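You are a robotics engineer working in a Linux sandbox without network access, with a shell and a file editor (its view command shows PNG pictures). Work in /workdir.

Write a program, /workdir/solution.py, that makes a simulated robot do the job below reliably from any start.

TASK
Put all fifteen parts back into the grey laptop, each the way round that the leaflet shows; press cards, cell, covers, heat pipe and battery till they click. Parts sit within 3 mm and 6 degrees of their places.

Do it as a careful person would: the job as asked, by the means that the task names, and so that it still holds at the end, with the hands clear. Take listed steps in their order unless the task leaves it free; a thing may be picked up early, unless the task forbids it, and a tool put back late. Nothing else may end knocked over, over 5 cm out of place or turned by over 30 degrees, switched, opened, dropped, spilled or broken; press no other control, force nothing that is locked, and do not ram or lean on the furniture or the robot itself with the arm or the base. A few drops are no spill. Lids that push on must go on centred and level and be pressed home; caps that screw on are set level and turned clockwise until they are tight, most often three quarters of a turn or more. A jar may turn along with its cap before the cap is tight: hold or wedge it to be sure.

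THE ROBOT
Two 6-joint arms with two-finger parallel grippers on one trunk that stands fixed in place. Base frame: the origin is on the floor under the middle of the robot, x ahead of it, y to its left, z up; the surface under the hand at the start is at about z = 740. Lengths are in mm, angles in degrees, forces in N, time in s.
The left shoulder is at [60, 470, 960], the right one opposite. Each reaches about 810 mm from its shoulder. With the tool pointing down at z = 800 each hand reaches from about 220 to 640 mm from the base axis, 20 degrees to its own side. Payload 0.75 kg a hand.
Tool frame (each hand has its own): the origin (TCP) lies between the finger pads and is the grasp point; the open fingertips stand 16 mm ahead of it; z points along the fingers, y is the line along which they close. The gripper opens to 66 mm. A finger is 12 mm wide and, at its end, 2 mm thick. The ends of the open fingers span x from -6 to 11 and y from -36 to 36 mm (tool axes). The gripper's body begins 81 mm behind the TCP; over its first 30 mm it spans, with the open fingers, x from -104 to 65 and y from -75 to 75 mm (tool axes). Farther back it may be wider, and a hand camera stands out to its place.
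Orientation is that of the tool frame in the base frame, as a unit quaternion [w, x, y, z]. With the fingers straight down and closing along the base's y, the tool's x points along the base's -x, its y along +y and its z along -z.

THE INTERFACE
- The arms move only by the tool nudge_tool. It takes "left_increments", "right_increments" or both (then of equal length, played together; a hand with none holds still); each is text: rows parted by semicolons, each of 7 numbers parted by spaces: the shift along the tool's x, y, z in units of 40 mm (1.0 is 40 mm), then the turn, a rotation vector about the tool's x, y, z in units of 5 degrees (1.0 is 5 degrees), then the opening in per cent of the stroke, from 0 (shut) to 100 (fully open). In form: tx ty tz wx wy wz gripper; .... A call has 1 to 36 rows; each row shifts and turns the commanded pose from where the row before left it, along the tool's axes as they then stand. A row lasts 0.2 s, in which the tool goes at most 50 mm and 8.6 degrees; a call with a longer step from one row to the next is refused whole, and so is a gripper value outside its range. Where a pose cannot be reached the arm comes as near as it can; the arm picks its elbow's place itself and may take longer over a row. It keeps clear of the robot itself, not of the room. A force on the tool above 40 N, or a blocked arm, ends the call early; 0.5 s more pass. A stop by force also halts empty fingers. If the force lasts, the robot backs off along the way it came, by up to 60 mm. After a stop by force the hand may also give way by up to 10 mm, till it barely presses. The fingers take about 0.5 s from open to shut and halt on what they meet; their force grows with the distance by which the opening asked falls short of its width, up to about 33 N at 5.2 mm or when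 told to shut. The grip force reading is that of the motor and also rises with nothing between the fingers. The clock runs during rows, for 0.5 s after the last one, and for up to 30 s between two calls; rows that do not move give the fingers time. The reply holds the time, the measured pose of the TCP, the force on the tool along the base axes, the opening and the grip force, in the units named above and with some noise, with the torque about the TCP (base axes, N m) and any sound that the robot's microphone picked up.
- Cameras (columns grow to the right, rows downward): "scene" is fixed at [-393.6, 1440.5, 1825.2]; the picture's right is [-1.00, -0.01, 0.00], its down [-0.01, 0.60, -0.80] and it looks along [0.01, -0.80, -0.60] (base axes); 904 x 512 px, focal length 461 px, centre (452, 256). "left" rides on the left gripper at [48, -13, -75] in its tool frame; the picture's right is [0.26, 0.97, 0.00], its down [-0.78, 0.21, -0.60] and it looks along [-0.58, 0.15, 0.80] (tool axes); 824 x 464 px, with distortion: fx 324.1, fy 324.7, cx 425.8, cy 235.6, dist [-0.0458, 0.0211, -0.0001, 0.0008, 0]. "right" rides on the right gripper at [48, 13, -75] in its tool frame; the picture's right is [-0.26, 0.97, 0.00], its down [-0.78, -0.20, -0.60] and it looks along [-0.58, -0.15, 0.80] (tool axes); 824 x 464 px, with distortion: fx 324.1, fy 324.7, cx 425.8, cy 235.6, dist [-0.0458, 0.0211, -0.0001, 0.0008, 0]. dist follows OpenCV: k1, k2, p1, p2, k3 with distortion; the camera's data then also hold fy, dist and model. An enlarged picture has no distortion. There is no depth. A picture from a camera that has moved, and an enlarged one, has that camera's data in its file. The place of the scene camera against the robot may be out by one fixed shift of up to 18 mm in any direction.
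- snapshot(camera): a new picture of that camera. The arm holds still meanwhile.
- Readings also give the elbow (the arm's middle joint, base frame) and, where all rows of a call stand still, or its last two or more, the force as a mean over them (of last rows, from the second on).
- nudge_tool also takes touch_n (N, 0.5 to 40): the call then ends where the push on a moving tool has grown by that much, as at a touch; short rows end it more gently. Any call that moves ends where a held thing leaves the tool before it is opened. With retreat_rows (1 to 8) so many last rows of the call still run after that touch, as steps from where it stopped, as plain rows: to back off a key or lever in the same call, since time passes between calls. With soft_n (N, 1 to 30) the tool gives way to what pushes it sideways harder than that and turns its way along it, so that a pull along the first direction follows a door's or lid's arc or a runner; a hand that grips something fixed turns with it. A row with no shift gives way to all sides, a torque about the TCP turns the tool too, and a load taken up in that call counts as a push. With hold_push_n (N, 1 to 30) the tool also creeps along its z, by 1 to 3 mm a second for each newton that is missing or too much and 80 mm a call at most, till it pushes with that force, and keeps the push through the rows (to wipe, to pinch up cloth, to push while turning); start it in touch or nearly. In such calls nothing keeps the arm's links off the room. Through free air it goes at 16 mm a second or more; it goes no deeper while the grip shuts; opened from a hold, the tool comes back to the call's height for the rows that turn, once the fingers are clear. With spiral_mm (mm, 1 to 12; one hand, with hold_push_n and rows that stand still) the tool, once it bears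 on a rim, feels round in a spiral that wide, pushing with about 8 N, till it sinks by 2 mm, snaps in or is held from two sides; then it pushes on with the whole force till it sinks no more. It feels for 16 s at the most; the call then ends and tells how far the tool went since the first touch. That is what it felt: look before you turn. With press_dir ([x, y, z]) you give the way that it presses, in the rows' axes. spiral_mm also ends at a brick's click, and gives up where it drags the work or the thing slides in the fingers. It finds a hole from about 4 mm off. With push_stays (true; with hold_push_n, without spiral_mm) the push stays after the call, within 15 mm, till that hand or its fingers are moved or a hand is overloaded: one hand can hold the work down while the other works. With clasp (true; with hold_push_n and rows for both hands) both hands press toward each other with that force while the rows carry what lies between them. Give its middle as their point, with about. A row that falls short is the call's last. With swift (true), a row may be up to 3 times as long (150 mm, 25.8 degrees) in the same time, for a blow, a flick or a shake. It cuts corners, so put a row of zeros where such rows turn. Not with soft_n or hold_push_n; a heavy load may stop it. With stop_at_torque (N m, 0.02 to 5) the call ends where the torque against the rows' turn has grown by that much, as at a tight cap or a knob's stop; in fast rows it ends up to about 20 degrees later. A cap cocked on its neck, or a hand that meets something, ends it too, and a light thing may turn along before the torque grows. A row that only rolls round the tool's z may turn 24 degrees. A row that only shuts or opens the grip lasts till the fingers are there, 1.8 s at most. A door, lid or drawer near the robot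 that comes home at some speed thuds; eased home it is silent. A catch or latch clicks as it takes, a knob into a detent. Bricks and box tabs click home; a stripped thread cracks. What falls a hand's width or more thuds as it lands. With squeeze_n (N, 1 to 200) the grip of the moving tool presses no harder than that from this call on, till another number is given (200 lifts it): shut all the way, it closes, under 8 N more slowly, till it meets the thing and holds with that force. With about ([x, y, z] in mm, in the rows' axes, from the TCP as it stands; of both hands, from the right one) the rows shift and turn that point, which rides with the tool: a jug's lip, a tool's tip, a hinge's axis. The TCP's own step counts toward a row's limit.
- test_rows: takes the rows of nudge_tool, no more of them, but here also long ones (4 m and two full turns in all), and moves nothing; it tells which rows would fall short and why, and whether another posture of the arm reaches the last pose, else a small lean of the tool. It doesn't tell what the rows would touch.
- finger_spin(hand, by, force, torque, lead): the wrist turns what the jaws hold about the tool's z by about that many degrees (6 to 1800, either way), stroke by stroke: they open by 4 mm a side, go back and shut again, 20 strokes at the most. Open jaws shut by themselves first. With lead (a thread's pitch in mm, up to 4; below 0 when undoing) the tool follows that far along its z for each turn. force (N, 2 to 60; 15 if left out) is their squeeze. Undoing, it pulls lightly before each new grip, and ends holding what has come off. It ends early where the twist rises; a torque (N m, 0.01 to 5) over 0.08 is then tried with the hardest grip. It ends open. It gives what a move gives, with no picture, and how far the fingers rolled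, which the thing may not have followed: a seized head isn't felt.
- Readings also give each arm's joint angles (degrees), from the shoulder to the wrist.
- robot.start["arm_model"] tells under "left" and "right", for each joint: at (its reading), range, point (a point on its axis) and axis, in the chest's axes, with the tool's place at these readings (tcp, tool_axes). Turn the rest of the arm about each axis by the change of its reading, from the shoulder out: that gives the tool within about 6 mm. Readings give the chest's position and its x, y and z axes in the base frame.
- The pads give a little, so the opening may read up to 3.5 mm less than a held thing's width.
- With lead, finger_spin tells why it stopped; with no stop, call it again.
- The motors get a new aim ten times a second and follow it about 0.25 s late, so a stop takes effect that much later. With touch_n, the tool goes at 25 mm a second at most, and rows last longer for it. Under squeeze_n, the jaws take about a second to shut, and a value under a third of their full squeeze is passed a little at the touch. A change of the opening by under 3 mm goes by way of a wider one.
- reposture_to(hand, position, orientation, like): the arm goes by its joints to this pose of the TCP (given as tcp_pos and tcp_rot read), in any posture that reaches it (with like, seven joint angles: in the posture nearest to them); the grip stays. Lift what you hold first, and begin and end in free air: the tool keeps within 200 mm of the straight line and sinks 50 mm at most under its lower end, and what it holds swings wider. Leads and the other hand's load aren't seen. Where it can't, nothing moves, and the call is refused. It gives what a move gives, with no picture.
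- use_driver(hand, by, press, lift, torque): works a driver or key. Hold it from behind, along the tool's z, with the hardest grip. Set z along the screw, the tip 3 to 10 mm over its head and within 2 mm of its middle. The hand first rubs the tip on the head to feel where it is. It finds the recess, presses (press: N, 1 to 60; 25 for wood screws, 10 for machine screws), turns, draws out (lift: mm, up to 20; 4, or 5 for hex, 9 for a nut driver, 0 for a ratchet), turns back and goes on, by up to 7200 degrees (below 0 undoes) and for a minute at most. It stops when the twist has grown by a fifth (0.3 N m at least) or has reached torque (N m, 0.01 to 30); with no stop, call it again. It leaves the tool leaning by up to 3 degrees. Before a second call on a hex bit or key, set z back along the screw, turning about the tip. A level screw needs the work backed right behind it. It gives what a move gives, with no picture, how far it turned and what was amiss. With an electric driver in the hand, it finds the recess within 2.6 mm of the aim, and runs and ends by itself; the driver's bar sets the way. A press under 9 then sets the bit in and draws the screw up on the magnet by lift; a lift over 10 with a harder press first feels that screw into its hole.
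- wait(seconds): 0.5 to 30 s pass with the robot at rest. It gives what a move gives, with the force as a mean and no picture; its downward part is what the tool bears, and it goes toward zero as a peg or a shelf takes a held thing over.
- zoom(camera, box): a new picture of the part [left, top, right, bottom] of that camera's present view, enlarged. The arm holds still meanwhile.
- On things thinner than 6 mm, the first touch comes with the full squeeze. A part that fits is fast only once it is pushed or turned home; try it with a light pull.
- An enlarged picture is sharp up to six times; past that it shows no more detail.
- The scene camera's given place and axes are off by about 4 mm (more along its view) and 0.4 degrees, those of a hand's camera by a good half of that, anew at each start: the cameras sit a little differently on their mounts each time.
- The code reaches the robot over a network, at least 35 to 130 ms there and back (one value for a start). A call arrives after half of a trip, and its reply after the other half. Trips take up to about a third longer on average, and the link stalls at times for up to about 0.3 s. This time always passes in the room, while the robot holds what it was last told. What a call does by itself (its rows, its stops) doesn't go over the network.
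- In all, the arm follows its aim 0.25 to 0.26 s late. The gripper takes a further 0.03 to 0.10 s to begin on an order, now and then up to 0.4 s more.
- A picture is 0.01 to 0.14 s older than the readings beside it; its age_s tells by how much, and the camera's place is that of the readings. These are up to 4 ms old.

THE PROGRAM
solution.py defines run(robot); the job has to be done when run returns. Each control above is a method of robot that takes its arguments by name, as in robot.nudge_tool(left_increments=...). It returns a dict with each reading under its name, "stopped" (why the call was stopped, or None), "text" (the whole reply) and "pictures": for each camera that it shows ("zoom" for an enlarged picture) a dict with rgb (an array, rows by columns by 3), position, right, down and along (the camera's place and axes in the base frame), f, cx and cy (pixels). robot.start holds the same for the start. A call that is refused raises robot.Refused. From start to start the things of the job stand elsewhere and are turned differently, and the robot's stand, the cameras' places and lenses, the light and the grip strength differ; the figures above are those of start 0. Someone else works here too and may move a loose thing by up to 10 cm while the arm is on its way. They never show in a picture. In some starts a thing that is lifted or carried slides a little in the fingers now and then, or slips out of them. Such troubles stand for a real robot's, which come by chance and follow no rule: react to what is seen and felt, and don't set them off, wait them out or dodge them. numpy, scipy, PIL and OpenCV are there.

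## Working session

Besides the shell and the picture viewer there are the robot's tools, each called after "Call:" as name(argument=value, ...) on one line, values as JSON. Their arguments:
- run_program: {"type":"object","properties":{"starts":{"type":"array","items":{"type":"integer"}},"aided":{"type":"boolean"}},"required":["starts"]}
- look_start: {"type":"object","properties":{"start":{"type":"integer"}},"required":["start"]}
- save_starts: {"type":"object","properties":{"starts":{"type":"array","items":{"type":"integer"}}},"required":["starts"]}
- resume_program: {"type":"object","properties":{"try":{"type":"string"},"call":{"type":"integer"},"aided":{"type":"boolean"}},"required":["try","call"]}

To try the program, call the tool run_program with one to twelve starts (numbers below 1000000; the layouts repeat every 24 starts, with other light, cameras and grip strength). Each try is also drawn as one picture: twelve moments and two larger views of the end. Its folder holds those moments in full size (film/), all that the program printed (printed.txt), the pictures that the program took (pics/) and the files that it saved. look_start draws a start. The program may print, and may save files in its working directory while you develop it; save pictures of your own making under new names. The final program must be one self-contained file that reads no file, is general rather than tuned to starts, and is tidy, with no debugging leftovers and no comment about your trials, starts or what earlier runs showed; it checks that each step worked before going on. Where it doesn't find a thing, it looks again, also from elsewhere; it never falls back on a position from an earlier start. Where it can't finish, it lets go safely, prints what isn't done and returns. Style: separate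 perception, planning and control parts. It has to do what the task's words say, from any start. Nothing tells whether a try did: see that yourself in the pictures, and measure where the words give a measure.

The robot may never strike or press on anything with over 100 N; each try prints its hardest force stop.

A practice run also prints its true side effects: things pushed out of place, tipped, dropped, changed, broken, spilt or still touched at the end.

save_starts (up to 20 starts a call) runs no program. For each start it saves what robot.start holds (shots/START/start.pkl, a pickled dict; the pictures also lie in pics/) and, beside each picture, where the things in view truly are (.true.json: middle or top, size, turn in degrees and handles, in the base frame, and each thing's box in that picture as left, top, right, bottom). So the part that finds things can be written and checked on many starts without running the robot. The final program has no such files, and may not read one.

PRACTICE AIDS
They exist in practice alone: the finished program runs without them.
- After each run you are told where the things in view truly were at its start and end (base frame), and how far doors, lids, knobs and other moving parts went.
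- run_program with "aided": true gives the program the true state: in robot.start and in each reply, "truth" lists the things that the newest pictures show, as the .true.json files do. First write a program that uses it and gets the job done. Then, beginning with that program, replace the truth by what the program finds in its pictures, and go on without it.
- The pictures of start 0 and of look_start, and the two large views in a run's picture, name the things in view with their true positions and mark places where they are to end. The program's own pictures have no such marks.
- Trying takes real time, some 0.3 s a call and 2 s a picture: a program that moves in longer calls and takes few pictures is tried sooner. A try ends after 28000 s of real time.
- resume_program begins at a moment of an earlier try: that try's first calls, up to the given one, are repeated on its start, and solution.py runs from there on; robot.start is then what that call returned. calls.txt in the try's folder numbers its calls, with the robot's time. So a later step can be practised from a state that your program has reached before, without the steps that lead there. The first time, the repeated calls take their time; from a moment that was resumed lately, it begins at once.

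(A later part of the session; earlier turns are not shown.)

```bash
cd /workdir; cat src/55_grasp.py
```

```text
# ---------------------------------------------------------------- planning: grasps

PITCHES = (-33, -27, -21, -14, -7, 0, 7, 14, 21, 27, 32, 35, 37.5)
JAW_MARGIN = 4.5
TIPPINGS = (0, 5, 10, 15, 20, 25, 30, 35)
STOPOVER_COST = 6.0    # of setting a part down in the laptop, to take it with the other hand or another grasp
DRAG = 40.0            # how far a part that cannot be gripped is drawn over the table
OVERTURN = 106.0       # how far a part that lies face down is tipped before it is let go
HANG = 42.0            # how much of it must then hang below the fingertips to reach the table
EASY_REACH = 690.0     # the stretch up to which the bays are easy to fill


@dataclass(eq=False)
class Grasp:
    hold: Hold
    spot: np.ndarray    # between the fingertips, in the part's frame, with x along the sides that are held
    lean: np.ndarray    # the tool's pose in that spot's frame
    cost: float

    @functools.cache
    def part_tool(self, spin=0):
        """The tool's pose in the part's frame, with the jaws askew by spin."""
        return self.spot @ (turn(x=spin) if self.hold.rolls else turn(z=spin)) @ self.lean


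@dataclass
class Pick:
    cost: float
    side: str = None
    grasp: Grasp = None
    spin: float = 0

    @property
    def part_tool(self):
        return self.grasp.part_tool(self.spin)


@dataclass
class Put:
    cost: float
    lying: np.ndarray = None      # the part's pose in the laptop's frame
    standing: np.ndarray = None   # and its pose as it is let go, which may be tipped on an edge
    final: bool = False


def deviation(model, wanted, found):
    """How far a part is from a pose: sideways and upward (mm), and turned and tilted (degrees)."""
    error = inv(wanted) @ found
    turned = abs(wrap(yaw_of(error), model.period)) if model.period else 0.0
    return norm(error[:2, 3]), error[2, 3], turned, tilt_of(error)


def corners_of(model):
    return np.vstack([prism.corners() for prism in model.prisms])


def cheapest(options):
    return min(options, key=lambda option: option.cost)


def touching(heading, pitch, roll=0.0):
    """The tool with the lowest part of its fingertips on the origin."""
    lean = facing(heading, pitch) @ turn(x=roll)
    corners = apply(lean, FINGERTIP)
    share = np.clip(0.5 - pitch / 70, 0, 1)
    x, y, _ = (1 - share) * corners[0] + share * corners[1]
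    return shift(-x, -y, -corners[:, 2].min()) @ lean


def slanting_grasps(model):
    """The ways to hold a part that is to be turned over: aslant and near one end."""
    for hold, flip, pitch in itertools.product(model.holds, (0, 180), PITCHES[-6:]):
        half = model.size[hold.heading != 0] / 2
        for offset in np.unique(np.clip([0, HANG - half], 0, half - 7 if model.period else 0)):
            yield Grasp(hold, shift(z=hold.height) @ turn(z=hold.heading + flip) @ shift(x=-offset), touching(0, pitch),
                        hold.cost + ((pitch - 37) / 8) ** 2 + max(HANG - half - offset, 0) / 6)


@functools.cache
def grasps_of(model):
    """The ways to hold a part; a thick one can also be held near its top."""
    if model.upright:
        return list(slanting_grasps(model))
    return [Grasp(hold, shift(*hold.middle, hold.height + higher) @ turn(z=hold.heading) @ shift(x=offset),
                  touching(flip, pitch),
                  hold.cost + ((pitch - 16) / 22) ** 2 + 3 * abs(offset) / model.radius + 2 * higher)
            for hold in model.holds for flip in (0, 180) for pitch in PITCHES
            for offset in np.unique(np.linspace(-hold.span, hold.span, 5))
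            for higher in ((0, 2) if hold.height > 0 else (0,))]


def spins_for(model, hold):
    """The angles by which the jaws may stand askew; they turn the part straight as they shut."""
    if model.period == 0:
        return range(0, 360, 30)
    if hold.rolls:
        return 0, *range(-30, -9, 5), *range(10, 31, 5)
    if model is HEAT_PIPE or hold.width > 55:
        return (0,)
    return (0, -12, 12, -24, 24) if hold.width < 45 else (0, -12, 12)


def jaws_for(hold, skew=0.0):
    """The opening with which to come down round a part."""
    skew *= not hold.rolls
    return min(hold.width / math.cos(math.radians(skew)) + 2 * JAW_MARGIN + abs(skew) / 3, STROKE)


def tipped(model, lying, angle):
    """A part's pose in the laptop when it stands on its near edge, tipped toward the robot."""
    way = math.copysign(1, lying[1, 1])
    edge = shift(y=-way * model.prisms[0].outline[:, 1].max())
    return lying @ edge @ turn(x=way * angle) @ inv(edge)


@functools.cache
def footprint(model):
    xs, ys = (np.linspace(-size / 2, size / 2, size // 2) for size in model.size[:2])
    return np.array(list(itertools.product(xs, ys, [0])))


class Errand:
    """The planner for bringing one part to its bay, directly or by way of a stopover."""

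    def __init__(self, scene, part, bay):
        self.laptop, self.part, self.model, self.bay = scene.level, part, part.model, bay
        self.relief = Relief(scene, without=part)
        self.cradled = tilt_of(part.pose) < LEANING and any(
            first.model is part.model and norm((first.pose - part.pose)[:2, 3]) < 15 for first in scene.stands)
        foot = apply(part.pose, footprint(self.model))
        depths = self.relief.under(self.relief.heights, foot) - foot[:, 2]
        sunk = np.median(depths)
        if scene.in_laptop(part.pose[:3, 3]):
            sunk = np.clip(0, sunk, depths.max())
        elif self.cradled or tilt_of(part.pose) > LEANING:
            sunk = max(sunk, 0)
        self.start = shift(z=sunk) @ part.pose
        seats = [bay.seat @ turn(z=spin) for spin in np.arange(0, 360, self.model.period or 90)]
        self.finals = [Put(angle / 2, seat, tipped(self.model, seat, angle), True)
                       for angle in TIPPINGS for seat in seats]

    def choose(self, puts, side, part_tool, width):
        """The best of some puts for a hand that holds the part so."""
        if not puts:
            return Put(math.inf)
        tools = self.laptop @ np.array([put.standing for put in puts]) @ part_tool
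        costs = self.relief.reach_costs(side, tools, width + 3) + [put.cost for put in puts]
        return replace(puts[costs.argmin()], cost=costs.min())

    def resting(self, place):
        """The put that lets the part lie over a place in the laptop, the dearer the less steadily; or None."""
        relief, foot = self.relief, footprint(self.model)
        points = apply(self.laptop @ place, foot)
        heights = relief.under(relief.heights, points)
        bearing_points = heights > heights.max() - 0.5
        if not relief.under(relief.firm, points[bearing_points]).all():
            return None
        border = relief.under(relief.near, apply(self.laptop @ place, foot * (1 + 3 / np.array(self.model.size))))
        margin = cv2.pointPolygonTest(cv2.convexHull(foot[bearing_points, :2].astype(np.float32)), (0, 0), True)
        if border.max() > heights.max() + 0.5 or margin < 7:
            return None
        lying = shift(z=heights.max() - LAPTOP_LEVEL) @ place
        return Put(STOPOVER_COST + max(0, min(*self.model.size[:2], 36) / 2 - margin), lying, lying)

    def finishes(self):
        """The picks from which the part could go straight into its bay, cheapest first."""
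        picks = []
        for side, grasp in itertools.product(SHOULDER, grasps_of(self.model)):
            put = self.choose(self.finals, side, grasp.part_tool(), grasp.hold.width)
            picks.append(Pick(grasp.cost + put.cost, side, grasp))
        return sorted((pick for pick in picks if pick.cost < math.inf), key=lambda pick: pick.cost)

    def stopovers(self):
        """Where the part could be set down, with the cost of going on from there."""
        spins, half_turn = [turn(z=yaw) for yaw in range(0, 180, 15)], turn(z=180)
        places = [shift(x, y) @ spin for x in range(-140, 141, 10) for y in range(-85, 86, 15) for spin in spins]
        puts = list(filter(None, map(self.resting, places)))
        puts += [Put(put.cost, put.lying @ half_turn, put.lying @ half_turn) for put in puts]
        if not puts or not self.finishes:
            return []
        lyings = self.laptop @ np.array([put.lying for put in puts])
        onward = np.min([pick.cost + self.taking(pick.side, lyings @ pick.grasp.part_tool(spin), pick.grasp.hold, spin)
                         for pick in self.finishes[:50] for spin in spins_for(self.model, pick.grasp.hold)], axis=0)
        return [replace(put, cost=put.cost + cost) for cost, put in zip(onward, puts) if cost < math.inf]

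    def best_put(self, side, part_tool, width, limit=math.inf):
        """Where a hand should bring the part that it holds so; what costs more than limit is of no interest."""
        best = Put(0) if self.model.upright else self.choose(self.finals, side, part_tool, width)
        limit = min(limit, best.cost)
        if limit <= STOPOVER_COST:
            return best
        stopovers = [put for put in self.stopovers if put.cost < limit]
        return cheapest([best, self.choose(stopovers, side, part_tool, width)])

    def skew(self, spin):
        return spin if self.model.period else 0.0

    def taking(self, side, tools, hold, spin):
        """What it costs to take the part by a hold with the tool at these poses."""
        costs = self.relief.reach_costs(side, tools, jaws_for(hold, self.skew(spin)), hold.width)
        return costs + abs(self.skew(spin)) * np.clip(self.model.radius, 40, 100) / 200

    def picks(self, side, hold, spin):
        """The picks by one hand at a hold, with what each costs at the part's present place."""
        grasps = [grasp for grasp in grasps_of(self.model) if grasp.hold is hold]
        costs = self.taking(side, self.start @ np.array([grasp.part_tool(spin) for grasp in grasps]), hold, spin)
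        return [Pick(grasp.cost + cost, side, grasp, spin) for grasp, cost in zip(grasps, costs) if cost < math.inf]

    def ranked_picks(self, tried):
        """All ways to take the part, cheapest first; those that are like the ones already tried cost more."""
        picks = [pick for side in SHOULDER for hold in self.model.holds for spin in spins_for(self.model, hold)
                 for pick in self.picks(side, hold, spin)]
        for pick, old in itertools.product(picks, tried):
            if pick.side == old.side and pick.grasp.hold is old.grasp.hold:
                pick.cost += 1.5 * math.exp(-norm(pick.part_tool[:3, 3] - old.part_tool[:3, 3]) / 8)
        return sorted(picks, key=lambda pick: pick.cost)

    def best_pick(self, tried):
        """The hand and grasp with which to take the part, given where it can be put down from there."""
        best, weighed = Pick(math.inf), set()
        for pick in self.ranked_picks(tried):
            if pick.cost < best.cost and (pick.side, pick.grasp) not in weighed:
                weighed.add((pick.side, pick.grasp))
                put = self.best_put(pick.side, pick.grasp.part_tool(), pick.grasp.hold.width, best.cost - pick.cost)
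                pick.cost += put.cost
                best = cheapest([best, pick])
        return best

    def badly_placed(self, pick, bearable):
        """Whether the part could be drawn away from a place that adds more than is bearable to the best pick's cost."""
        return (pick.cost > bearable and not self.cradled and bool(self.finishes)
                and pick.cost > self.finishes[0].cost + bearable)

    def crowding(self, pick, wider=0.0):
        opening = min(jaws_for(pick.grasp.hold, self.skew(pick.spin)) + wider, STROKE)
        return self.relief.crowding(self.start @ pick.part_tool, opening, pick.grasp.hold.width)

    def standoff(self, laptop_tool, width):
        """How far above a pose in the laptop's frame the fingertips would meet something."""
        return -self.relief.finger_room(self.laptop @ laptop_tool, width)

    def way_home(self):
        """The shift over the table that would bring the part to its bay, or None if it lies turned against it."""
        seat = self.laptop @ self.bay.seat
        turned = self.model.upright or deviation(self.model, seat, self.part.pose)[2] >= 8
        return None if turned else shift(*(seat - self.part.pose)[:2, 3])

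    def near_home(self, within):
        return self.way_home() is not None and norm(self.way_home()[:3, 3]) < within

    def widest_jaws(self, pick):
        """The opening with which to come down round the part: wider than needed where there is room."""
        wider, usual = 0, self.crowding(pick)
        while wider < 6 and all(abs(self.crowding(pick, wider + spare) - usual) < 0.1 for spare in (4, 10)):
            wider += 2
        return min(jaws_for(pick.grasp.hold, self.skew(pick.spin)) + wider, STROKE)


def best_spill(scene, side, model, held):
    """The pose of the tool in which a part that it took face down stands on a bare spot, tipped so as to topple."""
    relief, pitch = Relief(scene), max(math.degrees(math.asin(held[0, 2])) - OVERTURN, -92)
    relief.around[relief.around > PEDESTAL] += OVERSHOOT
    bare = (relief.near == relief.heights) & (relief.heights <= BOARD)
    spots = apply(scene.level, [(u, v, 0) for u in range(-440, 441, 20) for v in range(-100, 261, 20)])
    room = relief.under(cv2.distanceTransform(bare.astype(np.uint8), cv2.DIST_L2, 5), spots)
    spot_costs = (model.radius + 45 - room).clip(0) / 5 + np.abs(stretch(spots) - 480) / 100
    lean = shift(x=-0.7 * model.radius) @ facing(0, pitch) @ shift(*-held[:3, 3])
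    lowest_of_hand, lowest_of_part = apply(lean, GRIPPER)[:, 2].min(), apply(lean @ held, corners_of(model))[:, 2].min()
    spots[:, 2] = np.maximum(PEDESTAL + 4 - lowest_of_hand, relief.under(relief.heights, spots) + 5 - lowest_of_part)
    tools = np.array([shift(*spot) for spot in spots])[:, None] @ np.array(
        [turn(z=heading) @ lean for heading in range(0, 360, 20)])
    costs = spot_costs[:, None] + sum(relief.reach_costs(side, poses.reshape(-1, 4, 4), STROKE).reshape(len(spots), -1)
                                      for poses in (tools, tools @ shift(z=-model.radius)))
    if costs.min() == math.inf:
        raise Trouble(f'there is no room to turn the {model.kind.name} over')
    return tools.reshape(-1, 4, 4)[costs.argmin()]


# ---------------------------------------------------------------- planning: pressing and dragging

@dataclass
class Touch:
    cost: float
    side: str
    part_tool: np.ndarray
    move: np.ndarray    # the shift over the table that the hand is to make in touch


@dataclass
class Rake:
    cost: float
    end: np.ndarray     # the end of the heat pipe that does the work, in the tool's frame
    tools: np.ndarray   # the tool's poses: over where the stroke ends, over where it begins, at its start and end


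@functools.cache
def leans():
    """The poses of the tool with its shut fingertips on the origin, and what each costs."""
    angles = list(itertools.product(range(0, 360, 15), (-45, -39) + PITCHES, (0, -15, 15, -28, 28, -40, 40)))
    return (np.array([touching(*angle) for angle in angles]),
            np.array([((pitch - 12) / 15) ** 2 + (roll / 15) ** 2 for _, pitch, roll in angles]))


def behind(model, way, gap):
    """The point near a part's foot, a gap away from it, from which it is pushed that way."""
    return *-way / np.abs(way / (np.array(model.size[:2]) / 2 + gap)).max(), 2


def touch_spots(model, way):
    """Where a fingertip may bear on a part, as (cost, point): on its top, or behind it to push a thick one far."""
    a, b = np.minimum(0.3 * np.array(model.size[:2]), 16)
    tops = [(x, y, max(prism.high for prism in model.prisms
                       if cv2.pointPolygonTest(prism.outline.astype(np.float32), (x, y), True) > -4))
            for x, y in ((0, 0), (-a, 0), (a, 0), (0, -b), (0, b))]
    spots = [(3 * (top is not tops[0]), top) for top in tops if top[2] > tops[0][2] - 1.5]
    if tops[0][2] > 7 and norm(way) > DRAG / 2:
        spots.append((-5, behind(model, way, 6)))
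    return spots


def best_touch(errand, arm, move=np.eye(4)):
    """How to bear on a part with shut fingertips, if possible with the arm that is there."""
    poses, lean_costs = leans()
    spots, options = touch_spots(errand.model, (move[:3, 3] @ errand.start[:3, :3])[:2]), []
    for side, (cost, spot) in itertools.product(SHOULDER, spots):
        tools = shift(*apply(errand.start, spot)) @ poses
        turns = np.degrees(np.arccos(np.clip((tools[:, :3, :3] * arm.tool[:3, :3]).sum((1, 2)) / 2 - 0.5, -1, 1)))
        costs = cost + lean_costs + (turns / 60 if side == arm.side else 4) + np.maximum(*(
            errand.relief.reach_costs(side, shift(z=1) @ poses, 0) for poses in (tools, move @ tools)))
        options.append(Touch(costs.min(), side, inv(errand.start) @ tools[costs.argmin()], move))
    return cheapest(options)


def best_drag(errand, arm, need):
    """How to draw a part by a fingertip into its bay, or toward the middle of the arms' reach; or None.

    The greater the need (the cost of gripping the part where it lies), the more may stand in its way.
    """
    relief, foot = errand.relief, apply(errand.start, footprint(errand.model))

    def hindrance(move):
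        swept = np.vstack([foot + share * move[:3, 3] for share in (0.3, 0.6, 1)])
        return 25 * max(0, -relief.room(relief.heights, swept) - 1)

    def awkwardness(move):
        middle = apply(move, errand.start[:3, 3])
        return abs(stretch(middle) - 450) + 3 * max(0, 320 - middle[0]) + hindrance(move)

    moves = [shift(*apply(turn(z=angle), [DRAG, 0, 0])) for angle in range(0, 360, 20)]
    moves = [errand.way_home()] if errand.near_home(20) else [move for move in moves if hindrance(move) < need]
    touches = (best_touch(errand, arm, move) for move in sorted(moves, key=awkwardness)[:3])
    return next((touch for touch in touches if touch.cost < math.inf), None)


def best_rake(errand, side, held):
    """How a hand that holds the heat pipe so can draw a far part nearer with the pipe's hanging end."""
    relief, middle, pipe = errand.relief, errand.start[:3, 3], apply(held, corners_of(HEAT_PIPE))
    end, outward, options = max(apply(held, PIPE_ENDS), key=lambda point: point[2]), bearing(side, middle), []
    hanging = np.array([facing(outward + swing, -pitch) @ shift(*-end)
                        for swing in range(156, 205, 6) for pitch in range(40, 76, 3)])
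    for swerve in (0, -15, 15, -30, 30):
        way = apply(turn(z=outward + swerve), [EASY_REACH - 20 - stretch(middle), 0, 0])
        spot = apply(errand.start, behind(errand.model, (way @ errand.start[:3, :3])[:2], 11))
        stages = np.array([shift(*spot + by) @ hanging for by in (way + [0, 0, 30], [0, 0, 20], 0, way)])
        costs = abs(swerve) / 15 + np.mean([relief.reach_costs(side, tools, STROKE) for tools in stages], axis=0)
        costs[relief.room(relief.near, apply_each(stages, pipe)).min(0) < 0] = math.inf
        options.append(Rake(costs.min(), end, stages[:, costs.argmin()]))
    return cheapest(options)


def best_rake_pick(errand, loan, tried):
    """How to take the heat pipe, whose errand is loan, so as to rake in a far part: well aslant."""
    side = min(SHOULDER, key=lambda side: norm(errand.start[:3, 3] - SHOULDER[side]))
    picks = [pick for pick in loan.ranked_picks(tried) if pick.side == side and pick.grasp.lean[2, 0] > 0.3][:60]
    for pick in picks:
        pick.cost += best_rake(errand, side, inv(pick.grasp.part_tool())).cost
    return cheapest([Pick(math.inf)] + picks)


def best_haul(scene):
    """How to draw the laptop nearer by its rim, under 4 cm from its first place; None if there is no need."""
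    seats = apply(scene.level, [bay.seat[:3, 3] for bay in BAYS])
    others = np.vstack([np.empty((0, 3))] + [apply(part.pose, footprint(part.model)) for part in scene.loose])
    clear, back = np.array(LAPTOP.size[:2]) / 2 + 3, shift(*(scene.first_place - scene.level)[:2, 3])
    moves = [shift(x, y) @ back for x in (0, -15, -25) for y in range(-28, 29, 7)]
    moves = [move for move in moves if (np.abs(apply(inv(move @ scene.level), others)[:, :2]) > clear).any(1).all()]
    move = min(moves, key=lambda move: stretch(apply(move, seats)).max(), default=np.eye(4))
    if stretch(seats).max() < max(EASY_REACH, stretch(apply(move, seats)).max() + 8):
        return None
    relief, grasps, options = Relief(scene), grasps_of(LAPTOP), []
    tools = scene.level @ np.array([grasp.part_tool() for grasp in grasps])
    off_line = np.abs(np.cross(tools[:, :3, 3] - scene.level[:3, 3], move[:3, 3])[:, 2]) / max(norm(move[:3, 3]), 1)
    for side in SHOULDER:
        costs = relief.reach_costs(side, shift(z=2) @ tools, jaws_for(LAPTOP.holds[0])) + strain(side, move @ tools)
        costs += off_line / 25 + [grasp.cost for grasp in grasps]
        options.append(Touch(costs.min(), side, grasps[costs.argmin()].part_tool(), move))
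    return cheapest(options) if cheapest(options).cost < math.inf else None
```

```bash
cd /workdir; cat src/10_models.py; cat src/60_control.py
```

```text
# ---------------------------------------------------------------- models

BLACK, GREY, PALE, WHITE = (44, 44, 46), (120, 122, 125), (178, 178, 174), (215, 215, 218)
GOLD, ORANGE, RED, COPPER = (180, 155, 75), (205, 135, 48), (168, 58, 54), (182, 116, 74)
GREEN, DARK_GREEN, BLUE, NAVY = (56, 106, 71), (48, 77, 58), (35, 72, 124), (48, 78, 130)


@dataclass
class Prism:
    """An upright piece of one colour with a convex, anticlockwise outline."""
    outline: np.ndarray
    low: float
    high: float
    colour: tuple
    border: str = 'edge'    # or 'line' for a thin pale line round it, or None if it is not to be traced

    def corners(self):
        return np.vstack([np.c_[self.outline, np.full(len(self.outline), z)] for z in (self.high, self.low)])

    def moved(self, by):
        outline = apply(levelled(by), np.c_[self.outline, np.zeros(len(self.outline))])[:, :2]
        return Prism(outline, self.low + by[2, 3], self.high + by[2, 3], self.colour, self.border)


def block(x0, x1, y0, y1, low, high, colour, border='edge'):
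    (x0, x1), (y0, y1) = sorted((x0, x1)), sorted((y0, y1))
    return Prism(np.array([[x0, y0], [x1, y0], [x1, y1], [x0, y1]], float), low, high, colour, border)


def disc(x, y, radius, low, high, colour, border='edge'):
    angles = np.linspace(0, 2 * np.pi, int(8 + 2 * radius), endpoint=False)
    return Prism(np.c_[x + radius * np.cos(angles), y + radius * np.sin(angles)], low, high, colour, border)


def strip(line, width, low, high, colour):
    """The prisms of a band that follows a line of points."""
    line = np.array(line, float)
    steps = np.diff(line, axis=0)
    normals = steps[:, ::-1] * [-1, 1] / np.linalg.norm(steps, axis=1, keepdims=True)
    before, after = np.vstack([normals[:1], normals]), np.vstack([normals, normals[-1:]])
    out = width / 2 * (before + after) / (1 + (before * after).sum(1, keepdims=True))
    return [Prism(np.array([line[k] - out[k], line[k + 1] - out[k + 1], line[k + 1] + out[k + 1], line[k] + out[k]]),
                  low, high, colour) for k in range(len(steps))]


@dataclass
class Hold:
    """Two opposite sides by which a part can be gripped."""
    width: float
    span: float             # how far from their middle
    height: float           # of the fingertips over the part's foot
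    heading: float = 0.0    # the direction in which the sides run
    middle: tuple = (0.0, 0.0)
    cost: float = 0.0
    rolls: bool = False     # whether it is a bar that rolls into line between the jaws


@dataclass(eq=False)
class Model:
    """A thing's shape in its own frame: x to the right and y away as it lies in the laptop, z up from its foot."""
    name: str
    size: tuple
    prisms: list
    holds: tuple = ()
    period: float = 360.0    # the turn after which it looks the same; 0 if it is round
    repeat: tuple = ()       # the step by which a pattern on it repeats
    back: tuple = ()         # the colour of its back, if it is not that of its first prism
    blank: float = 0.09      # the markings that its back stays under and its front passes
    upright: object = None   # if this is a part that lies face down, the same part face up

    @property
    def radius(self):
        return math.hypot(*self.size[:2]) / 2

    @property
    def kind(self):
        return self.upright or self

    def faces(self):
        """The models of this part face up and, if it is a flat one with a blank back, face down."""
        if self.upright or any(hold.rolls for hold in self.holds):
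            return self.upright.faces if self.upright else [self]
        base, period = self.prisms[0], self.period and (90 if self.size[0] == self.size[1] else 180)
        back = replace(base.moved(shift(z=self.size[2] - base.high)), colour=self.back or base.colour)
        upturned = replace(self, name=f'upturned {self.name}', prisms=[back], period=period, repeat=(), upright=self)
        return [self, upturned]


TOUCHPAD = Model('touchpad', (96, 54, 4), [
    block(-48, 48, -27, 27, 0, 2.4, DARK_GREEN), block(-28.6, 28.6, -21.5, 21.5, 2.4, 2.41, DARK_GREEN, 'line'),
    block(-11.2, 11.2, 14.8, 20, 2.4, 3.8, WHITE), block(-9.05, 9.05, 20, 27, 2.4, 3.7, ORANGE),
    block(-38.8, -30.45, -4.15, 4.15, 2.4, 3.2, BLACK)], [Hold(54, 28, -0.8)], back=(160, 160, 166))
SPEAKER = Model('speaker', (24, 62, 10), [
    block(-11.8, 11.8, -31, 31, 0, 9.6, BLACK), block(-8.05, 8.05, -17.2, 17.2, 9.6, 10.6, GREY),
    *[disc(0, y, 4.25, 9.6, 10.7, (70, 108, 185)) for y in (-25.3, 25.3)]],
    [Hold(24, 12, 4, 90), Hold(62, 0, 4, cost=4)], 180)
FAN = Model('fan', (54, 54, 9), [
    Prism(np.array([[-20, -27], [20, -27], [25, -25], [27, -20], [27, 27], [-27, 27], [-27, -20], [-25, -25]], float),
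          0, 8.8, BLACK),
    block(-25.15, 25.15, 21.5, 26.6, 8.8, 9, ORANGE), disc(0, -2.05, 19.45, 9, 9.1, BLACK, 'line'),
    disc(0, -2.05, 9, 9.1, 9.2, (185, 198, 208))], [Hold(54, 0, 4), Hold(54, 0, 4, 90)])
MEMORY = Model('memory module', (70, 30, 4), [
    block(-35, 35, -15, 15, 0, 2.4, GREEN), block(-34.3, 34.3, 11.2, 15, 2.4, 2.5, GOLD),
    block(-31.2, -21.15, -11, 7.1, 2.4, 3.6, BLACK), block(-18.1, -8.05, -11, 7.1, 2.4, 3.6, BLACK),
    block(-4, 32.25, -11.05, 7, 3.8, 3.9, WHITE)], [Hold(30, 20, -1)])
PORT_BOARD = Model('port board', (44, 30, 8), [
    block(-22, 22, -15, 15, 0, 2.4, RED), block(-16.65, -7.65, -4.5, 4.5, 2.4, 3.4, BLACK),
    *[block(6.5, 21.4, s * 1.05, s * 13.95, 2.4, 8.1, (150, 150, 148)) for s in (-1, 1)]],
    [Hold(30, 6, -1), Hold(44, 0, -1, 90)])
WIRELESS = Model('wireless card', (30, 22, 4), [
    block(-15, 15, -11, 11, 0, 2.4, (190, 186, 172)), block(-12.25, 8.3, -9.3, 9.3, 2.4, 4.2, WHITE),
    block(11.15, 15, -10.1, 10.1, 2.4, 2.5, (182, 170, 125))], [Hold(22, 0, -1), Hold(30, 0, -1, 90)])
CELL = Model('clock cell', (20, 20, 3.2), [disc(0, 0, 10, 0, 3.2, (140, 141, 142))], [Hold(20, 0, -1)], 0, blank=0.027)
DRIVE = Model('drive card', (80, 22, 4), [
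    block(-40, 40, -11, 11, 0, 2.4, BLACK), block(-37.05, 15.2, -9.6, 9.6, 3.9, 4, WHITE),
    block(36.5, 40, -10.3, 10.3, 2.4, 2.5, GOLD)], [Hold(22, 10, -1, middle=(-4, 0))])
SHIELD = Model('shield', (160, 40, 8), [
    block(-80, 80, -20, 20, 0, 8, PALE),
    *[disc(6.4 * k, y, 0.9, 8, 8.01, BLACK) for k in range(-11, 12) for y in (-10, 0, 10)]],
    [Hold(40, 50, 3)], 180, (6.4, 0), blank=0.18)
SPREADER = Model('heat spreader', (66, 22, 5), [
    block(-33, 33, -11, 11, 0, 5, (10, 35, 80)),
    *[block(-33, 33, y - 1, y + 1, 5, 5.01, BLUE) for y in (-10, -5, 0, 5, 10)]], [Hold(22, 10, 0)], 180, (0, 5))
PIPE_LINE = [(30.2, 0), (40.2, 3), (66.7, 24), (77.7, 27.6), (146, 27.6)]
PIPE_ENDS = [(-146, 27.6, 6.4), (146, 27.6, 6.4)]
HEAT_PIPE = Model('heat pipe', (293, 52, 10), [
    block(-22, 22, -18, 18, 0, 3, COPPER),
    *strip([(-x, y) for x, y in PIPE_LINE[::-1]] + PIPE_LINE, 9.7, 4.6, 8.2, COPPER)],
    [Hold(36, 6, -0.8), Hold(10, 24, 3.2, cost=1, rolls=True)])
BATTERY = Model('battery', (196, 56, 9), [
    block(-98.4, 98.4, -28, 28, 0, 8.8, BLACK), block(-15.15, 15.15, 18.7, 27.8, 8.8, 9.3, RED),
    block(35.55, 89.65, -21.7, 9.25, 8.8, 8.9, (195, 197, 198))], [Hold(56, 0, 3)])

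FLOOR, PAD = -2.3, 1.95
LAPTOP = Model('laptop', (340, 241, 20), [
    block(-165, 165, -112, 112, FLOOR, FLOOR, (190, 190, 200), None),
    block(-167.1, 167.1, -32.7, 34.5, FLOOR, 0, NAVY), block(-86.6, 86.6, 30, 109.3, FLOOR, 0, NAVY),
    block(-48, 48, -97, -43, FLOOR, FLOOR + 0.1, (62, 62, 64)), block(-15, 15, -39.7, -33.7, FLOOR, 3.6, RED),
    block(-15, 15, 64, 90, 0, 0.5, (55, 135, 85)), block(-8.1, 8.1, 71.3, 82.6, 0.5, 1.1, (160, 162, 168)),
    block(-143, -66.6, -21.65, -9.7, 0, PAD, BLACK), block(-71.1, -66.75, -21.4, -9.9, PAD, PAD + 0.1, GOLD),
    block(33.3, 59.4, -21.65, -9.7, 0, PAD, BLACK), block(54.8, 59.1, -21.4, -9.9, PAD, PAD + 0.1, GOLD),
    disc(-14.1, -15.6, 8.15, 0, PAD, BLACK), block(122, 162, -19.6, 0.5, 0, PAD, BLACK),
    *[prism for s in (-1, 1) for prism in (
        disc(s * 121, 64.85, 18.9, FLOOR, FLOOR + 0.1, BLACK),
        block(s * 129, s * 145, -92, -52, FLOOR, FLOOR + 0.1, BLACK),
        block(s * 62.4, s * 96.9, -92.2, -45.9, FLOOR, 2.4, GREY),
        block(s * 6.35, s * 72.3, 18.65, 38.7, 0, PAD, BLACK),
        block(s * 9.1, s * 69.5, 38.7, 42.7, PAD, PAD + 0.1, GOLD))]],
    [Hold(4, 20, -0.5, middle=(x, -116.5)) for x in (-95, 95)])

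LAPTOP_RIM = [block(-170, 170, s * 114.5, s * 119, FLOOR, 11, GREY) for s in (-1, 1)] + [
    block(s * 165, s * 170, -120, 120, FLOOR, 11, GREY) for s in (-1, 1)]
# The white boards on which the parts are laid out, to the left and to the right of the laptop.
BOARDS = [Model('board', (width, 320, 5), [block(-width / 2, width / 2, -160, 160, 0, 5, PALE)], period=180)
          for width in (236, 216)]
# The room to leave for the pen cup and the calendar that stand behind the laptop.
NEIGHBOURS = [block(-440, -315, 300, 420, 0, 150, GREY),
              Prism(np.array([[323, 322], [461, 285], [492, 400], [354, 437]]), 0, 160, GREY)]


@dataclass(eq=False)
class Bay:
    """A part's place in the laptop."""
    model: Model
    seat: np.ndarray        # the pose of the part there, in the laptop's frame
    guides: list            # the posts that stand round it
    clicks: bool = True     # whether a catch takes the part


def corner_guides(x, y, half_x, half_y, length, top):
    return [block(x + a * (half_x - length), x + a * (half_x + 3), y + b * (half_y - length), y + b * (half_y + 3),
                  FLOOR, top, GREY) for a in (-1, 1) for b in (-1, 1)]


def cornered_bay(model, x, y, z, length, top, clicks=True):
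    return Bay(model, shift(x, y, z), corner_guides(x, y, model.size[0] / 2, model.size[1] / 2, length, top), clicks)


BAYS = [    # in the leaflet's order
    cornered_bay(SPEAKER, -137, -72.4, FLOOR, 6, 1.6, False), cornered_bay(SPEAKER, 137, -72.4, FLOOR, 6, 1.6, False),
    cornered_bay(TOUCHPAD, 0, -70, FLOOR, 6, 1.6, False),
    cornered_bay(FAN, -121, 66.7, FLOOR, 13.5, 1.6, False), cornered_bay(FAN, 121, 66.7, FLOOR, 13.5, 1.6, False),
    cornered_bay(MEMORY, -39.3, 28.7, PAD, 4, 4.3), cornered_bay(MEMORY, 39.3, 28.7, PAD, 4, 4.3),
    cornered_bay(PORT_BOARD, 142, -9.6, PAD, 3.5, 4.3),
    cornered_bay(WIRELESS, 46.35, -15.7, PAD, 3.5, 4.3),
    Bay(CELL, shift(-14.1, -15.6, PAD), corner_guides(-14.1, -15.6, 8.5, 6, 1, 4.3)),
    cornered_bay(DRIVE, -104.7, -15.7, PAD, 3.5, 4.3),
    cornered_bay(SHIELD, 0, 28.7, 0, 6, 4),
    Bay(SPREADER, shift(-108.7, -15.7, 6.7), corner_guides(-108.7, -15.7, 25, 12, 2, 9)),
    Bay(HEAT_PIPE, shift(0, 77, PAD), corner_guides(0, 77, 22, 18, 6, 4.5)),
    cornered_bay(BATTERY, 0, -70, 2.6, 9, 6.3)]

STROKE = 66.0
# One finger as two convex pieces, in the tool's frame with the gripper shut.
FINGER_BLADE = np.array([[9.1, 0, 15.1], [9.1, 1.55, 15.3], [-0.9, 0, 15.1], [-0.9, 1.4, 15.3], [20.9, 4.9, -40.7],
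                         [20.6, 23, -38.7], [-29.8, 7.4, -75], [-29, 24, -75], [20, 24, -75], [20, 8, -75]])
FINGER_ROOT = np.array([[x, y, z] for y in (6, 22.5) for x, z in
                        ((21, -41), (26.6, -45), (32.6, -51), (35, -59), (32.6, -67), (27.6, -77), (8, -77))])


def finger_pieces(gap, pieces=(FINGER_BLADE, FINGER_ROOT)):
    return [(piece + [0, gap / 2, 0]) * [1, side, 1] for piece in pieces for side in (-1, 1)]

# ---------------------------------------------------------------- control

PLAY = np.array([0.3, 2.7, 0.55, 0.42, 0.5, 0.6])          # how far a joint's aim must swing back before it reverses
SCATTER = np.array([0.08, 0.1, 0.08, 0.15, 0.12, 0.2])     # by how much a joint misses a small step
STIFFNESS = np.array([43, 265, 227, 10.4, 37, 10.4])       # N m per radian
ALL_JOINTS, SHOULDER_ONLY = np.ones(6, bool), np.arange(6) == 1
WIDE_FRAME, FULL_FRAME = [190, 0, 660, 264], [0, 0, 824, 464]


class Link:
    """The way to the robot's controls. It listens for the catches: latched tells that one took and has not let go."""

    def __init__(self, robot):
        self.robot, self.latched = robot, False

    def call(self, control, **arguments):
        try:
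            reply = getattr(self.robot, control)(**arguments)
        except self.robot.Refused as refusal:
            raise Trouble(f'refused: {refusal}') from refusal
        heard = str(reply.get('heard'))
        self.latched = (self.latched or 'snap' in heard) and 'pop' not in heard
        return reply


class Arm:
    """One arm with its gripper and camera. Poses and joint angles are true ones: readings plus offsets."""

    def __init__(self, link, side):
        self.link, self.side = link, side
        self.offsets = np.zeros(6)
        self.take_readings(link.robot.start)
        self.aim, self.opening = self.read.copy(), STROKE
        self.sag = np.array([0.05, -0.9, 0.5, 0.0, 0.0, 0.0])    # aim less reading in the middle of the play
        self.way = np.zeros(6)                                   # the way each joint last moved
        self.halted = False
        self.mount = inv(forward(side, self.read)) @ camera_pose(link.robot.start['pictures'][side])

    def take_readings(self, reply):
        rotation = Rotation.from_quat(reply[self.side + '_tcp_rot'], scalar_first=True).as_matrix()
        self.read = inverse(self.side, pose(reply[self.side + '_tcp_pos'], rotation))
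        self.gap = reply[self.side + '_finger_gap']

    def holds(self, width):
        return self.opening == 0 and self.gap > width / 2

    def grips(self, hold):
        """Whether the fingers have shut squarely on a hold; the pads give a little."""
        return hold.width - 3.3 < self.gap < hold.width + 1.5

    @property
    def joints(self):
        return self.read + self.offsets

    @property
    def tool(self):
        return forward(self.side, self.joints)

    def look(self, frame=FULL_FRAME):
        picture = self.link.call('zoom', camera=self.side, box=frame)['pictures']['zoom']
        return View(picture, self, self.read, self.gap)

    def send(self, aims, rest=0):
        """Play aims for the joints as rows, and then some rows of rest."""
        steps = []
        for aim in aims:
            for q in spaced(self.side, self.aim, aim, 47.0):
                steps.append(inv(forward(self.side, self.aim)) @ forward(self.side, q))
                self.aim = q
        percent = self.opening / STROKE * 100
        rows = [' '.join(f'{value:.5f}' for value in (*step[:3, 3] / 40, *rotvec(step) / 5, percent))
                for step in steps + [np.eye(4)] * rest]
        try:
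            for first in range(0, len(rows), 36):
                reply = self.link.call('nudge_tool', **{self.side + '_increments': ';'.join(rows[first:first + 36])})
                self.take_readings(reply)
                hitches = [reply['stopped']] + [text for name, text in reply.items() if 'out of reach' in name]
                if any(hitches):
                    raise Trouble('; '.join(filter(None, hitches)))
        except Trouble:
            self.aim, self.halted = self.read + self.sag, True
            raise

    def regain(self):
        """After a stop the robot's aim is not known: give it a new one outright. The hand must be in free air."""
        if self.halted:
            self.aim = np.clip(self.read + self.sag, LOWEST_JOINTS, HIGHEST_JOINTS)
            tool = forward(self.side, self.aim)
            self.take_readings(self.link.call(
                'reposture_to', hand=self.side, position=tool[:3, 3].tolist(), like=np.insert(self.aim, 2, 0).tolist(),
                orientation=Rotation.from_matrix(tool[:3, :3]).as_quat(scalar_first=True).tolist()))
            self.halted = False

    def follow(self, path, rest=1, moving=ALL_JOINTS, free=True):
        """Go through joint angles, leading the moving joints by their friction; free: the hand touches nothing."""
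        aims, last, way = [], self.joints, np.zeros(6)
        for q in path:
            way = np.where(moving & (np.abs(q - last) > 0.02), np.sign(q - last), way)
            aims.append(np.where(moving, q - self.offsets, self.read) + self.sag + way * PLAY / 2)
            last = q
        self.send(aims, rest)
        self.way = np.where(way != 0, way, self.way)
        if free:
            lag = self.aim - self.read
            self.sag = np.where(way != 0, lag - way * PLAY / 2, np.clip(self.sag, lag - PLAY / 2, lag + PLAY / 2))

    def go(self, q, step=45.0, free=True):
        self.follow(spaced(self.side, self.joints, q, step), free=free)

    def reach(self, tool, point, step=20.0, free=True):
        self.go(nearest_posture(self.side, tool, self.joints, point), step, free)

    def creep(self, goal, point, weights, tolerance, tries=4):
        """Bring the tool to a near pose, each time by the joints that promise the least miss.

        weights turns a pose_error into the misses that count, in mm.
        """
        for _ in range(tries):
            miss = weights @ pose_error(self.tool, goal, point)
            if norm(miss) < tolerance:
                return
            effects, options = weights @ jacobian(self.side, self.joints, point), []
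            for choice in itertools.product((False, True), repeat=6):
                used = effects * choice
                step = np.linalg.solve(used.T @ used + 0.02 * np.eye(6), used.T @ miss)
                scatter = (SCATTER + 0.1 * PLAY * (step * self.way < 0)) * np.linalg.norm(used, axis=0)
                if ((self.joints + step > LOWEST_JOINTS - 3) & (self.joints + step < HIGHEST_JOINTS + 2)).all():
                    options.append((math.hypot(norm(miss - used @ step), norm(scatter)), np.array(choice), step))
            _, choice, step = min(options, key=lambda option: option[0])
            if not choice.any():
                return
            self.follow([self.joints + step], moving=choice)

    def rise(self, height, free=True):
        """Go up, or down, by the shoulder alone."""
        self.follow(spaced(self.side, self.joints, raised(self.side, self.joints, height), 6.0), 1, SHOULDER_ONLY, free)

    def haul(self, goal, point):
        """Drag something heavy to a pose, adding to the aim whatever the load holds the hand back by."""
        unloaded = self.sag
        try:
            for _ in range(5):
                if norm(pose_error(self.tool, goal, point)[:2]) > 4:
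                    self.reach(goal, point, 6)
        finally:
            self.sag = unloaded
        self.follow([self.joints], free=False)

    def give(self, q, force, point):
        """How far the joints must aim beyond a posture for a point of the tool to push straight down."""
        return np.degrees(-np.degrees(jacobian(self.side, q, point)[2]) * force / 1000 / STIFFNESS)

    def lean(self, force, point, rest=1):
        """Push straight down with a point of the tool that already touches something."""
        aim = self.read + self.sag + SHOULDER_ONLY * PLAY / 2 + self.give(self.joints, force, point)
        self.send(np.linspace(self.aim, aim, 3)[1:], rest)

    def stroke(self, move, force, point):
        """Draw a point of the tool that already touches something sideways, pushing down all the while."""
        start, lead = self.tool, np.zeros(3)
        for _ in range(4):
            left = (move - pose_error(start, self.tool, point)[:3]) * [1, 1, 0]
            if norm(left) < 0.7 + norm(move) / 8:
                return
            path = [nearest_posture(self.side, shift(*lead + share * left) @ start, self.joints, point)
                    for share in np.linspace(0, 1, 2 + int(norm(left) / 5))]
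            self.follow([q + self.give(q, force, point) for q in path], free=False)
            lead += left

    def set_opening(self, opening, rest=3):
        self.opening = float(np.clip(opening, 0, STROKE))
        self.send([], rest)
```

```bash
cd /workdir; ls; ls runs 2>/dev/null | tail -15; cat dev/hook.py; cat dev/mk.sh; cat dev/res.py
```

```text
dev
pics
runs
shots
solution.py
src
src_014
src_017
src_018
src_019
src_021
src_025
src_026
src_027
src_028
src_029
src_030
src_032
src_033
start0
032_start152
032_start153
032_start154
033_start155
033_start156
033_start157
033_start158
033_start159
033_start160
033_start161
033_start162
033_start163
033_start164
033_start165
033_start172

# ---- development only
import pickle, time, traceback, base64, zlib, sys, builtins
np.set_printoptions(suppress=True, precision=2, linewidth=200)
LOG, SEEN, MOVES, NOW, CALLS, STATES, TAG, JOB = [], [], [], [0.0], [0], [], [''], []
NOTES, REPLY = open('notes.txt', 'w'), [None]
def note(*a): builtins.print(f'{NOW[0]:6.1f} #{CALLS[0]}', *a, flush=True, file=NOTES)
def print(*a): note('!!', *a); builtins.print(f'{NOW[0]:.0f}', str(a[0])[:110])
def wrapped(owner, name):
    def deco(f):
        old = owner[name] if isinstance(owner, dict) else getattr(owner, name)
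        new = lambda *a, **k: f(old, *a, **k)
        owner.__setitem__(name, new) if isinstance(owner, dict) else setattr(owner, name, new)
    return deco
G = globals()
@wrapped(Arm, 'look')
def _(old, self, *a):
    v = old(self, *a); v.number = len(LOG); s = JOB[0].scene
    LOG.append(dict(side=self.side, jpg=cv2.imencode('.jpg', v.image.astype('u1'), [1, 96])[1], lens=v.lens, joints=v.joints, gap=v.gap, offsets=self.offsets.copy(), mount=self.mount.copy(), given=None, t=NOW[0], tag=TAG[0], by=sys._getframe(2).f_code.co_name + '/' + sys._getframe(3).f_code.co_name, call=CALLS[0],
                    seated=s and {BAYS.index(b): T for b, T in s.seated.items()}, loose=s and [(p.model.name, p.pose) for p in s.loose], laptop=s and s.laptop))
    return v
@wrapped(Arm, 'send')
def _(old, self, aims, rest=0):
    before = self.aim.copy(), self.read.copy()
    try: old(self, aims, rest)
    finally:
        r = REPLY[0] or self.link.robot.start
        MOVES.append(dict(side=self.side, before=before, aim=self.aim.copy(), read=self.read.copy(), n=len(aims), t=r['time_s'], sag=self.sag.copy(), force=r[self.side + '_ft_force'], torque=r[self.side + '_ft_torque'], gap=self.gap, opening=self.opening, call=CALLS[0], by=sys._getframe(2).f_code.co_name))
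@wrapped(Link, 'call')
def _(old, self, control, **k):
    CALLS[0] += 1; r = old(self, control, **k); NOW[0] = r.get('time_s', NOW[0])
    if control != 'zoom': REPLY[0] = r
    if r.get('heard') or r.get('stopped'): note('    heard', r.get('heard'), 'stopped', r.get('stopped'), control)
    return r
def seen(kind, view, model, guess, s):
    SEEN.append((view.number, model.name, s.pose, guess, s.support))
    note('    ' + kind, view.number, f'{s.support:.2f} {s.length:.0f}', s.pose[:3, 3] - guess[:3, 3], rotvec(inv(guess) @ s.pose), 'at', s.pose[:3, 3].round(1), f'tilt {tilt_of(s.pose):.1f}'); return s
@wrapped(G, 'sight')
def _(old, view, model, guess, doubt): return seen('sight', view, model, guess, old(view, model, guess, doubt))
@wrapped(G, 'sight_held')
def _(old, view, model, held): return seen('inhand', view, model, view.tool @ held, old(view, model, held))
LAST = [None]
@wrapped(G, 'fit')
def _(old, *a): LAST[0] = old(*a); return LAST[0]
@wrapped(Scene, 'track_laptop')
def _(old, self, view, *a):
    b = self.laptop
    try: old(self, view, *a)
    finally:
        s = LAST[0]; SEEN.append((view.number, 'laptop', s.pose, b, s.support))
        note('    laptop', view.number, f'{s.support:.2f} {s.length:.0f}', s.pose[:3, 3] - b[:3, 3], rotvec(inv(self.level) @ s.pose), f'z {s.pose[2, 3]:.1f}')
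@wrapped(Scene, 'discover')
def _(old, self, views, models, **k):
    before = list(self.loose); r = old(self, views, models, **k)
    if models and views: note(k or '', '  discover', [v.number for v in views], len(models), [(p.model.name, *p.pose[:2, 3].round().astype(int).tolist(), round(yaw_of(p.pose))) for p in self.loose if p not in before], 'missing', [m.name for m in self.wanted()]); return r
@wrapped(G, 'calibrate_joints')
def _(old, arms, *a):
    r = old(arms, *a); note('calibrated', r[:3, 3], [arm.offsets for arm in arms]); return r
@wrapped(Arm, 'creep')
def _(old, self, goal, point, *a):
    c, e = CALLS[0], pose_error(self.tool, goal, point); r = old(self, goal, point, *a)
    note('    creep', CALLS[0] - c, e.round(1), '->', pose_error(self.tool, goal, point).round(1)); return r
@wrapped(Errand, 'best_pick')
def _(old, self, tried):
    p = old(self, tried)
    if p.side: note('PICK', self.model.name, self.part.pose[:3, 3].round(), p.side, f'cost {p.cost:.1f} pitch {np.degrees(np.arcsin(p.grasp.part_tool()[2, 0])):.0f} spin {p.spin} width {p.grasp.hold.width} at', apply(p.grasp.part_tool(), TIP).round(0))
    return p
@wrapped(Job, 'grip')
def _(old, self, arm, model, lying, pick):
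    r = old(self, arm, model, lying, pick); note(f'  held gap {arm.gap}', 'tip in part', apply(inv(r), FINGERTIP).round(1).tolist(), 'turn', rotvec(r @ pick.grasp.part_tool()).round(1)); return r
LAND = [None, None]
@wrapped(Job, 'land')
def _(old, self, errand, arm, put, held):
    standing = put.standing; note('  land at', standing[:3, 3], round(tilt_of(standing)), f'standoff {errand.standoff(standing @ inv(held), arm.gap + 1):.1f}'); LAND[:] = standing, held
    try: old(self, errand, arm, put, held)
    finally: LAND[0] = None
    e = inv(self.scene.laptop @ standing) @ arm.tool @ LAND[1]; note('  landed', e[:3, 3], rotvec(e), 'latched' * self.link.latched)
@wrapped(Job, 'check_hold')
def _(old, self, arm, model, held):
    r = LAND[1] = old(self, arm, model, held)
    if LAND[0] is not None: e = inv(self.scene.laptop @ LAND[0]) @ arm.tool @ r; note('    off', e[:3, 3], rotvec(e))
    return r
@wrapped(Arm, 'lean')
def _(old, self, force, point, *a):
    old(self, force, point, *a); note('    lean', force, apply(inv(JOB[0].scene.laptop) @ self.tool, point), REPLY[0][self.side + '_ft_force'])
@wrapped(Job, 'inspect')
def _(old, self, view, part):
    lying = inv(self.scene.level) @ part.pose; r = old(self, view, part); note('  LIES', part.model.name, (inv(lying) @ r)[:3, 3], rotvec(inv(lying) @ r), 'latched' * self.link.latched); return r
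@wrapped(G, 'find_leaflet')
def _(old, views, laptop):
    r = old(views, laptop); note('leaflet', (inv(laptop) @ r)[:2, 3]); return r
@wrapped(Arm, 'stroke')
def _(old, self, move, force, point):
    b = self.tool; old(self, move, force, point); note('  STROKE', self.side, move, 'went', pose_error(b, self.tool, point), REPLY[0][self.side + '_ft_force'])
@wrapped(Arm, 'haul')
def _(old, self, goal, point):
    b, c = self.tool, CALLS[0]
    try: old(self, goal, point)
    finally: note('  HAUL', self.side, CALLS[0] - c, pose_error(b, goal, point), 'went', pose_error(b, self.tool, point), 'gap', self.gap)
@wrapped(Job, 'refind_laptop')
def _(old, self, *a):
    b = self.scene.laptop; r = old(self, *a); note('  refound laptop', r, self.scene.laptop[:3, 3] - b[:3, 3], f'{yaw_of(inv(b) @ self.scene.laptop):.1f}'); return r
@wrapped(G, 'best_spill')
def _(old, scene, side, model, held):
    r = old(scene, side, model, held); note('  SPILL', model.name, side, 'at', apply(r @ held, np.zeros(3)).round(), f'tilt {tilt_of(r @ held):.0f} pitch {np.degrees(np.arcsin(r[2, 0])):.0f}', inverse(side, r).round()); return r
@wrapped(G, 'right_face')
def _(old, view, model, lying):
    r = old(view, model, lying)
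    if sys._getframe(2).f_code.co_name == 'identify' and (not r or model.upright): note('    face', view.number, model.name, r, f'{markings(view, model.prisms[0], lying):.3f}')
    return r
@wrapped(Job, 'draw_laptop_nearer')
def _(old, self): STATES.append(state(self)); note('== haul state', len(STATES) - 1, 'boards', [(inv(self.scene.level) @ p.pose)[:2, 3].round() for p in self.scene.boards]); old(self)
@wrapped(Job, 'refit')
def _(old, self, bay):
    if bay in self.scene.seated: return
    STATES.append(state(self)); TAG[0] = BAYS.index(bay); note('== bay', TAG[0], bay.model.name, 'state', len(STATES) - 1); old(self, bay)
    note('== done' if bay in self.scene.seated else '== FAILED', TAG[0])
@wrapped(Job, '__init__')
def _(old, self, robot): JOB[:] = [self]; old(self, robot)
def dump(**extra): pickle.dump(dict(views=LOG, seen=SEEN, moves=MOVES, states=STATES, **extra), open('log.pkl', 'wb'))
def state(job):
    s = job.scene
    return dict(calls=CALLS[0], bay=len(STATES), arms={k: {n: v for n, v in a.__dict__.items() if n != 'link'} for k, a in job.arms.items()},
                busy=job.busy and job.busy.side, laptop=s.laptop, leaflet=s.leaflet, first_place=s.first_place, stands=[(p.model.name, p.pose) for p in s.stands], boards=[(BOARDS.index(p.model), p.pose) for p in s.boards], loose=[(p.model.name, p.pose) for p in s.loose], seated={BAYS.index(b): T for b, T in s.seated.items()})
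def restore(robot, st):
    job = Job.__new__(Job); job.arms = {}; job.link = Link(robot); CALLS[0] = st['calls']; models = {m.name: m for b in BAYS for m in b.model.faces}; JOB[:] = [job]
    for k, d in st['arms'].items():
        a = job.arms[k] = Arm.__new__(Arm); a.link = job.link; a.__dict__.update(d)
    job.begun = {BAYS[k] for k in st['seated']}; job.busy = job.arms.get(st['busy']); s = job.scene = Scene(st['laptop']); s.leaflet = st['leaflet'] if 'leaflet' in st else pose(st['surroundings'][2][[4, 5]].mean(0) + [6, 0, 0], s.level[:3, :3]); s.first_place = st.get('first_place', s.level)
    s.boards = [Part(BOARDS[n], T) for n, T in st.get('boards', [])]; s.stands = [Part(models[n], T) for n, T in st.get('stands', [])]; s.loose = [Part(models[n], T) for n, T in st['loose']]; s.seated = {BAYS[k]: T for k, T in st['seated'].items()}
    return job
_run = run
def run(robot):
    t = time.process_time()
    try: _run(robot)
    except Exception: traceback.print_exc(file=sys.stdout)
    note('cpu', round(time.process_time() - t), 'views', len(LOG)); dump()
@wrapped(Job, 'rake')
def _(old, self, errand, arm, held):
    r = G['best_rake'](errand, arm.side, held); note('RAKE', errand.model.name, arm.side, errand.start[:3, 3], stretch(errand.start[:3, 3]).round(), f'cost {r.cost:.1f}', apply_each(r.tools, r.end[None])[:, 0].round().tolist())
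    reach = arm.reach
    def logged(tool, point, *a, **k):
        reach(tool, point, *a, **k); note('    rake at', apply(arm.tool, point).round(1), 'miss', pose_error(arm.tool, tool, point).round(1), REPLY[0][arm.side + '_ft_force'])
        if G.get('RAKE_PICTURES'): sight_held(arm.look(), HEAT_PIPE, held)
    arm.reach = logged
    try: old(self, errand, arm, held)
    finally: del arm.reach
#!/bin/bash
cd /workdir; cat src/*.py > solution.py; if [ -n "$1" ]; then cat dev/hook.py "$@" >> solution.py; fi; python -c "import ast;ast.parse(open('solution.py').read())" && wc -l solution.py
"usage: res.py run state_index script  -> solution.py with the embedded state STATE"
import pickle, sys, base64, zlib, subprocess
L = pickle.load(open(f'/workdir/runs/{sys.argv[1]}/log.pkl', 'rb')); st = L['states'][int(sys.argv[2])]
open('/tmp/_state.py', 'w').write(f"STATE = pickle.loads(zlib.decompress(base64.b64decode('{base64.b64encode(zlib.compress(pickle.dumps(st))).decode()}')))\n")
subprocess.run(['/workdir/dev/mk.sh', '/tmp/_state.py', sys.argv[3]]); print('call', st['calls'])
```

```bash
cd /workdir; cat runs/033_start160/printed.txt | cut -c1-220 | head -60; ls runs/033_start160; wc -l runs/033_start160/calls.txt; sed -n 205,240p runs/033_start160/calls.txt | cut -c1-200
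```

```text
fan: the fan is no longer where it was
battery: the battery is no longer where it was
battery: row 7 (row 7: the arm would meet the robot's body; short by 4.0 mm and 1.0 degrees)
battery: row 7 (row 7: the arm would meet the robot's body; short by 4.0 mm and 1.0 degrees)
battery: the fingers missed the battery
no battery is in sight
not fitted: shield
calls.txt
film
film.png
pics
printed.txt
solution.py
1642 runs/033_start160/calls.txt
205 373.9 s nudge_tool
206 374.0 s zoom
207 378.1 s nudge_tool
208 378.3 s zoom
209 379.8 s nudge_tool
210 380.0 s zoom
211 381.1 s nudge_tool
212 382.1 s nudge_tool
213 383.2 s nudge_tool
214 384.2 s nudge_tool
215 385.3 s nudge_tool
216 386.3 s nudge_tool
217 387.6 s nudge_tool
218 387.7 s zoom
219 389.3 s nudge_tool
220 390.9 s nudge_tool
221 391.0 s zoom
222 393.4 s nudge_tool
223 395.1 s nudge_tool
224 396.2 s nudge_tool
225 397.2 s nudge_tool
226 398.4 s nudge_tool
227 399.6 s nudge_tool
228 400.9 s nudge_tool
229 401.9 s nudge_tool
230 403.5 s nudge_tool
231 405.2 s nudge_tool
232 405.3 s zoom
233 410.4 s nudge_tool
234 410.5 s zoom
235 412.2 s nudge_tool
236 412.3 s zoom
237 413.4 s nudge_tool
238 414.6 s nudge_tool
239 414.8 s zoom
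240 415.8 s nudge_tool
```

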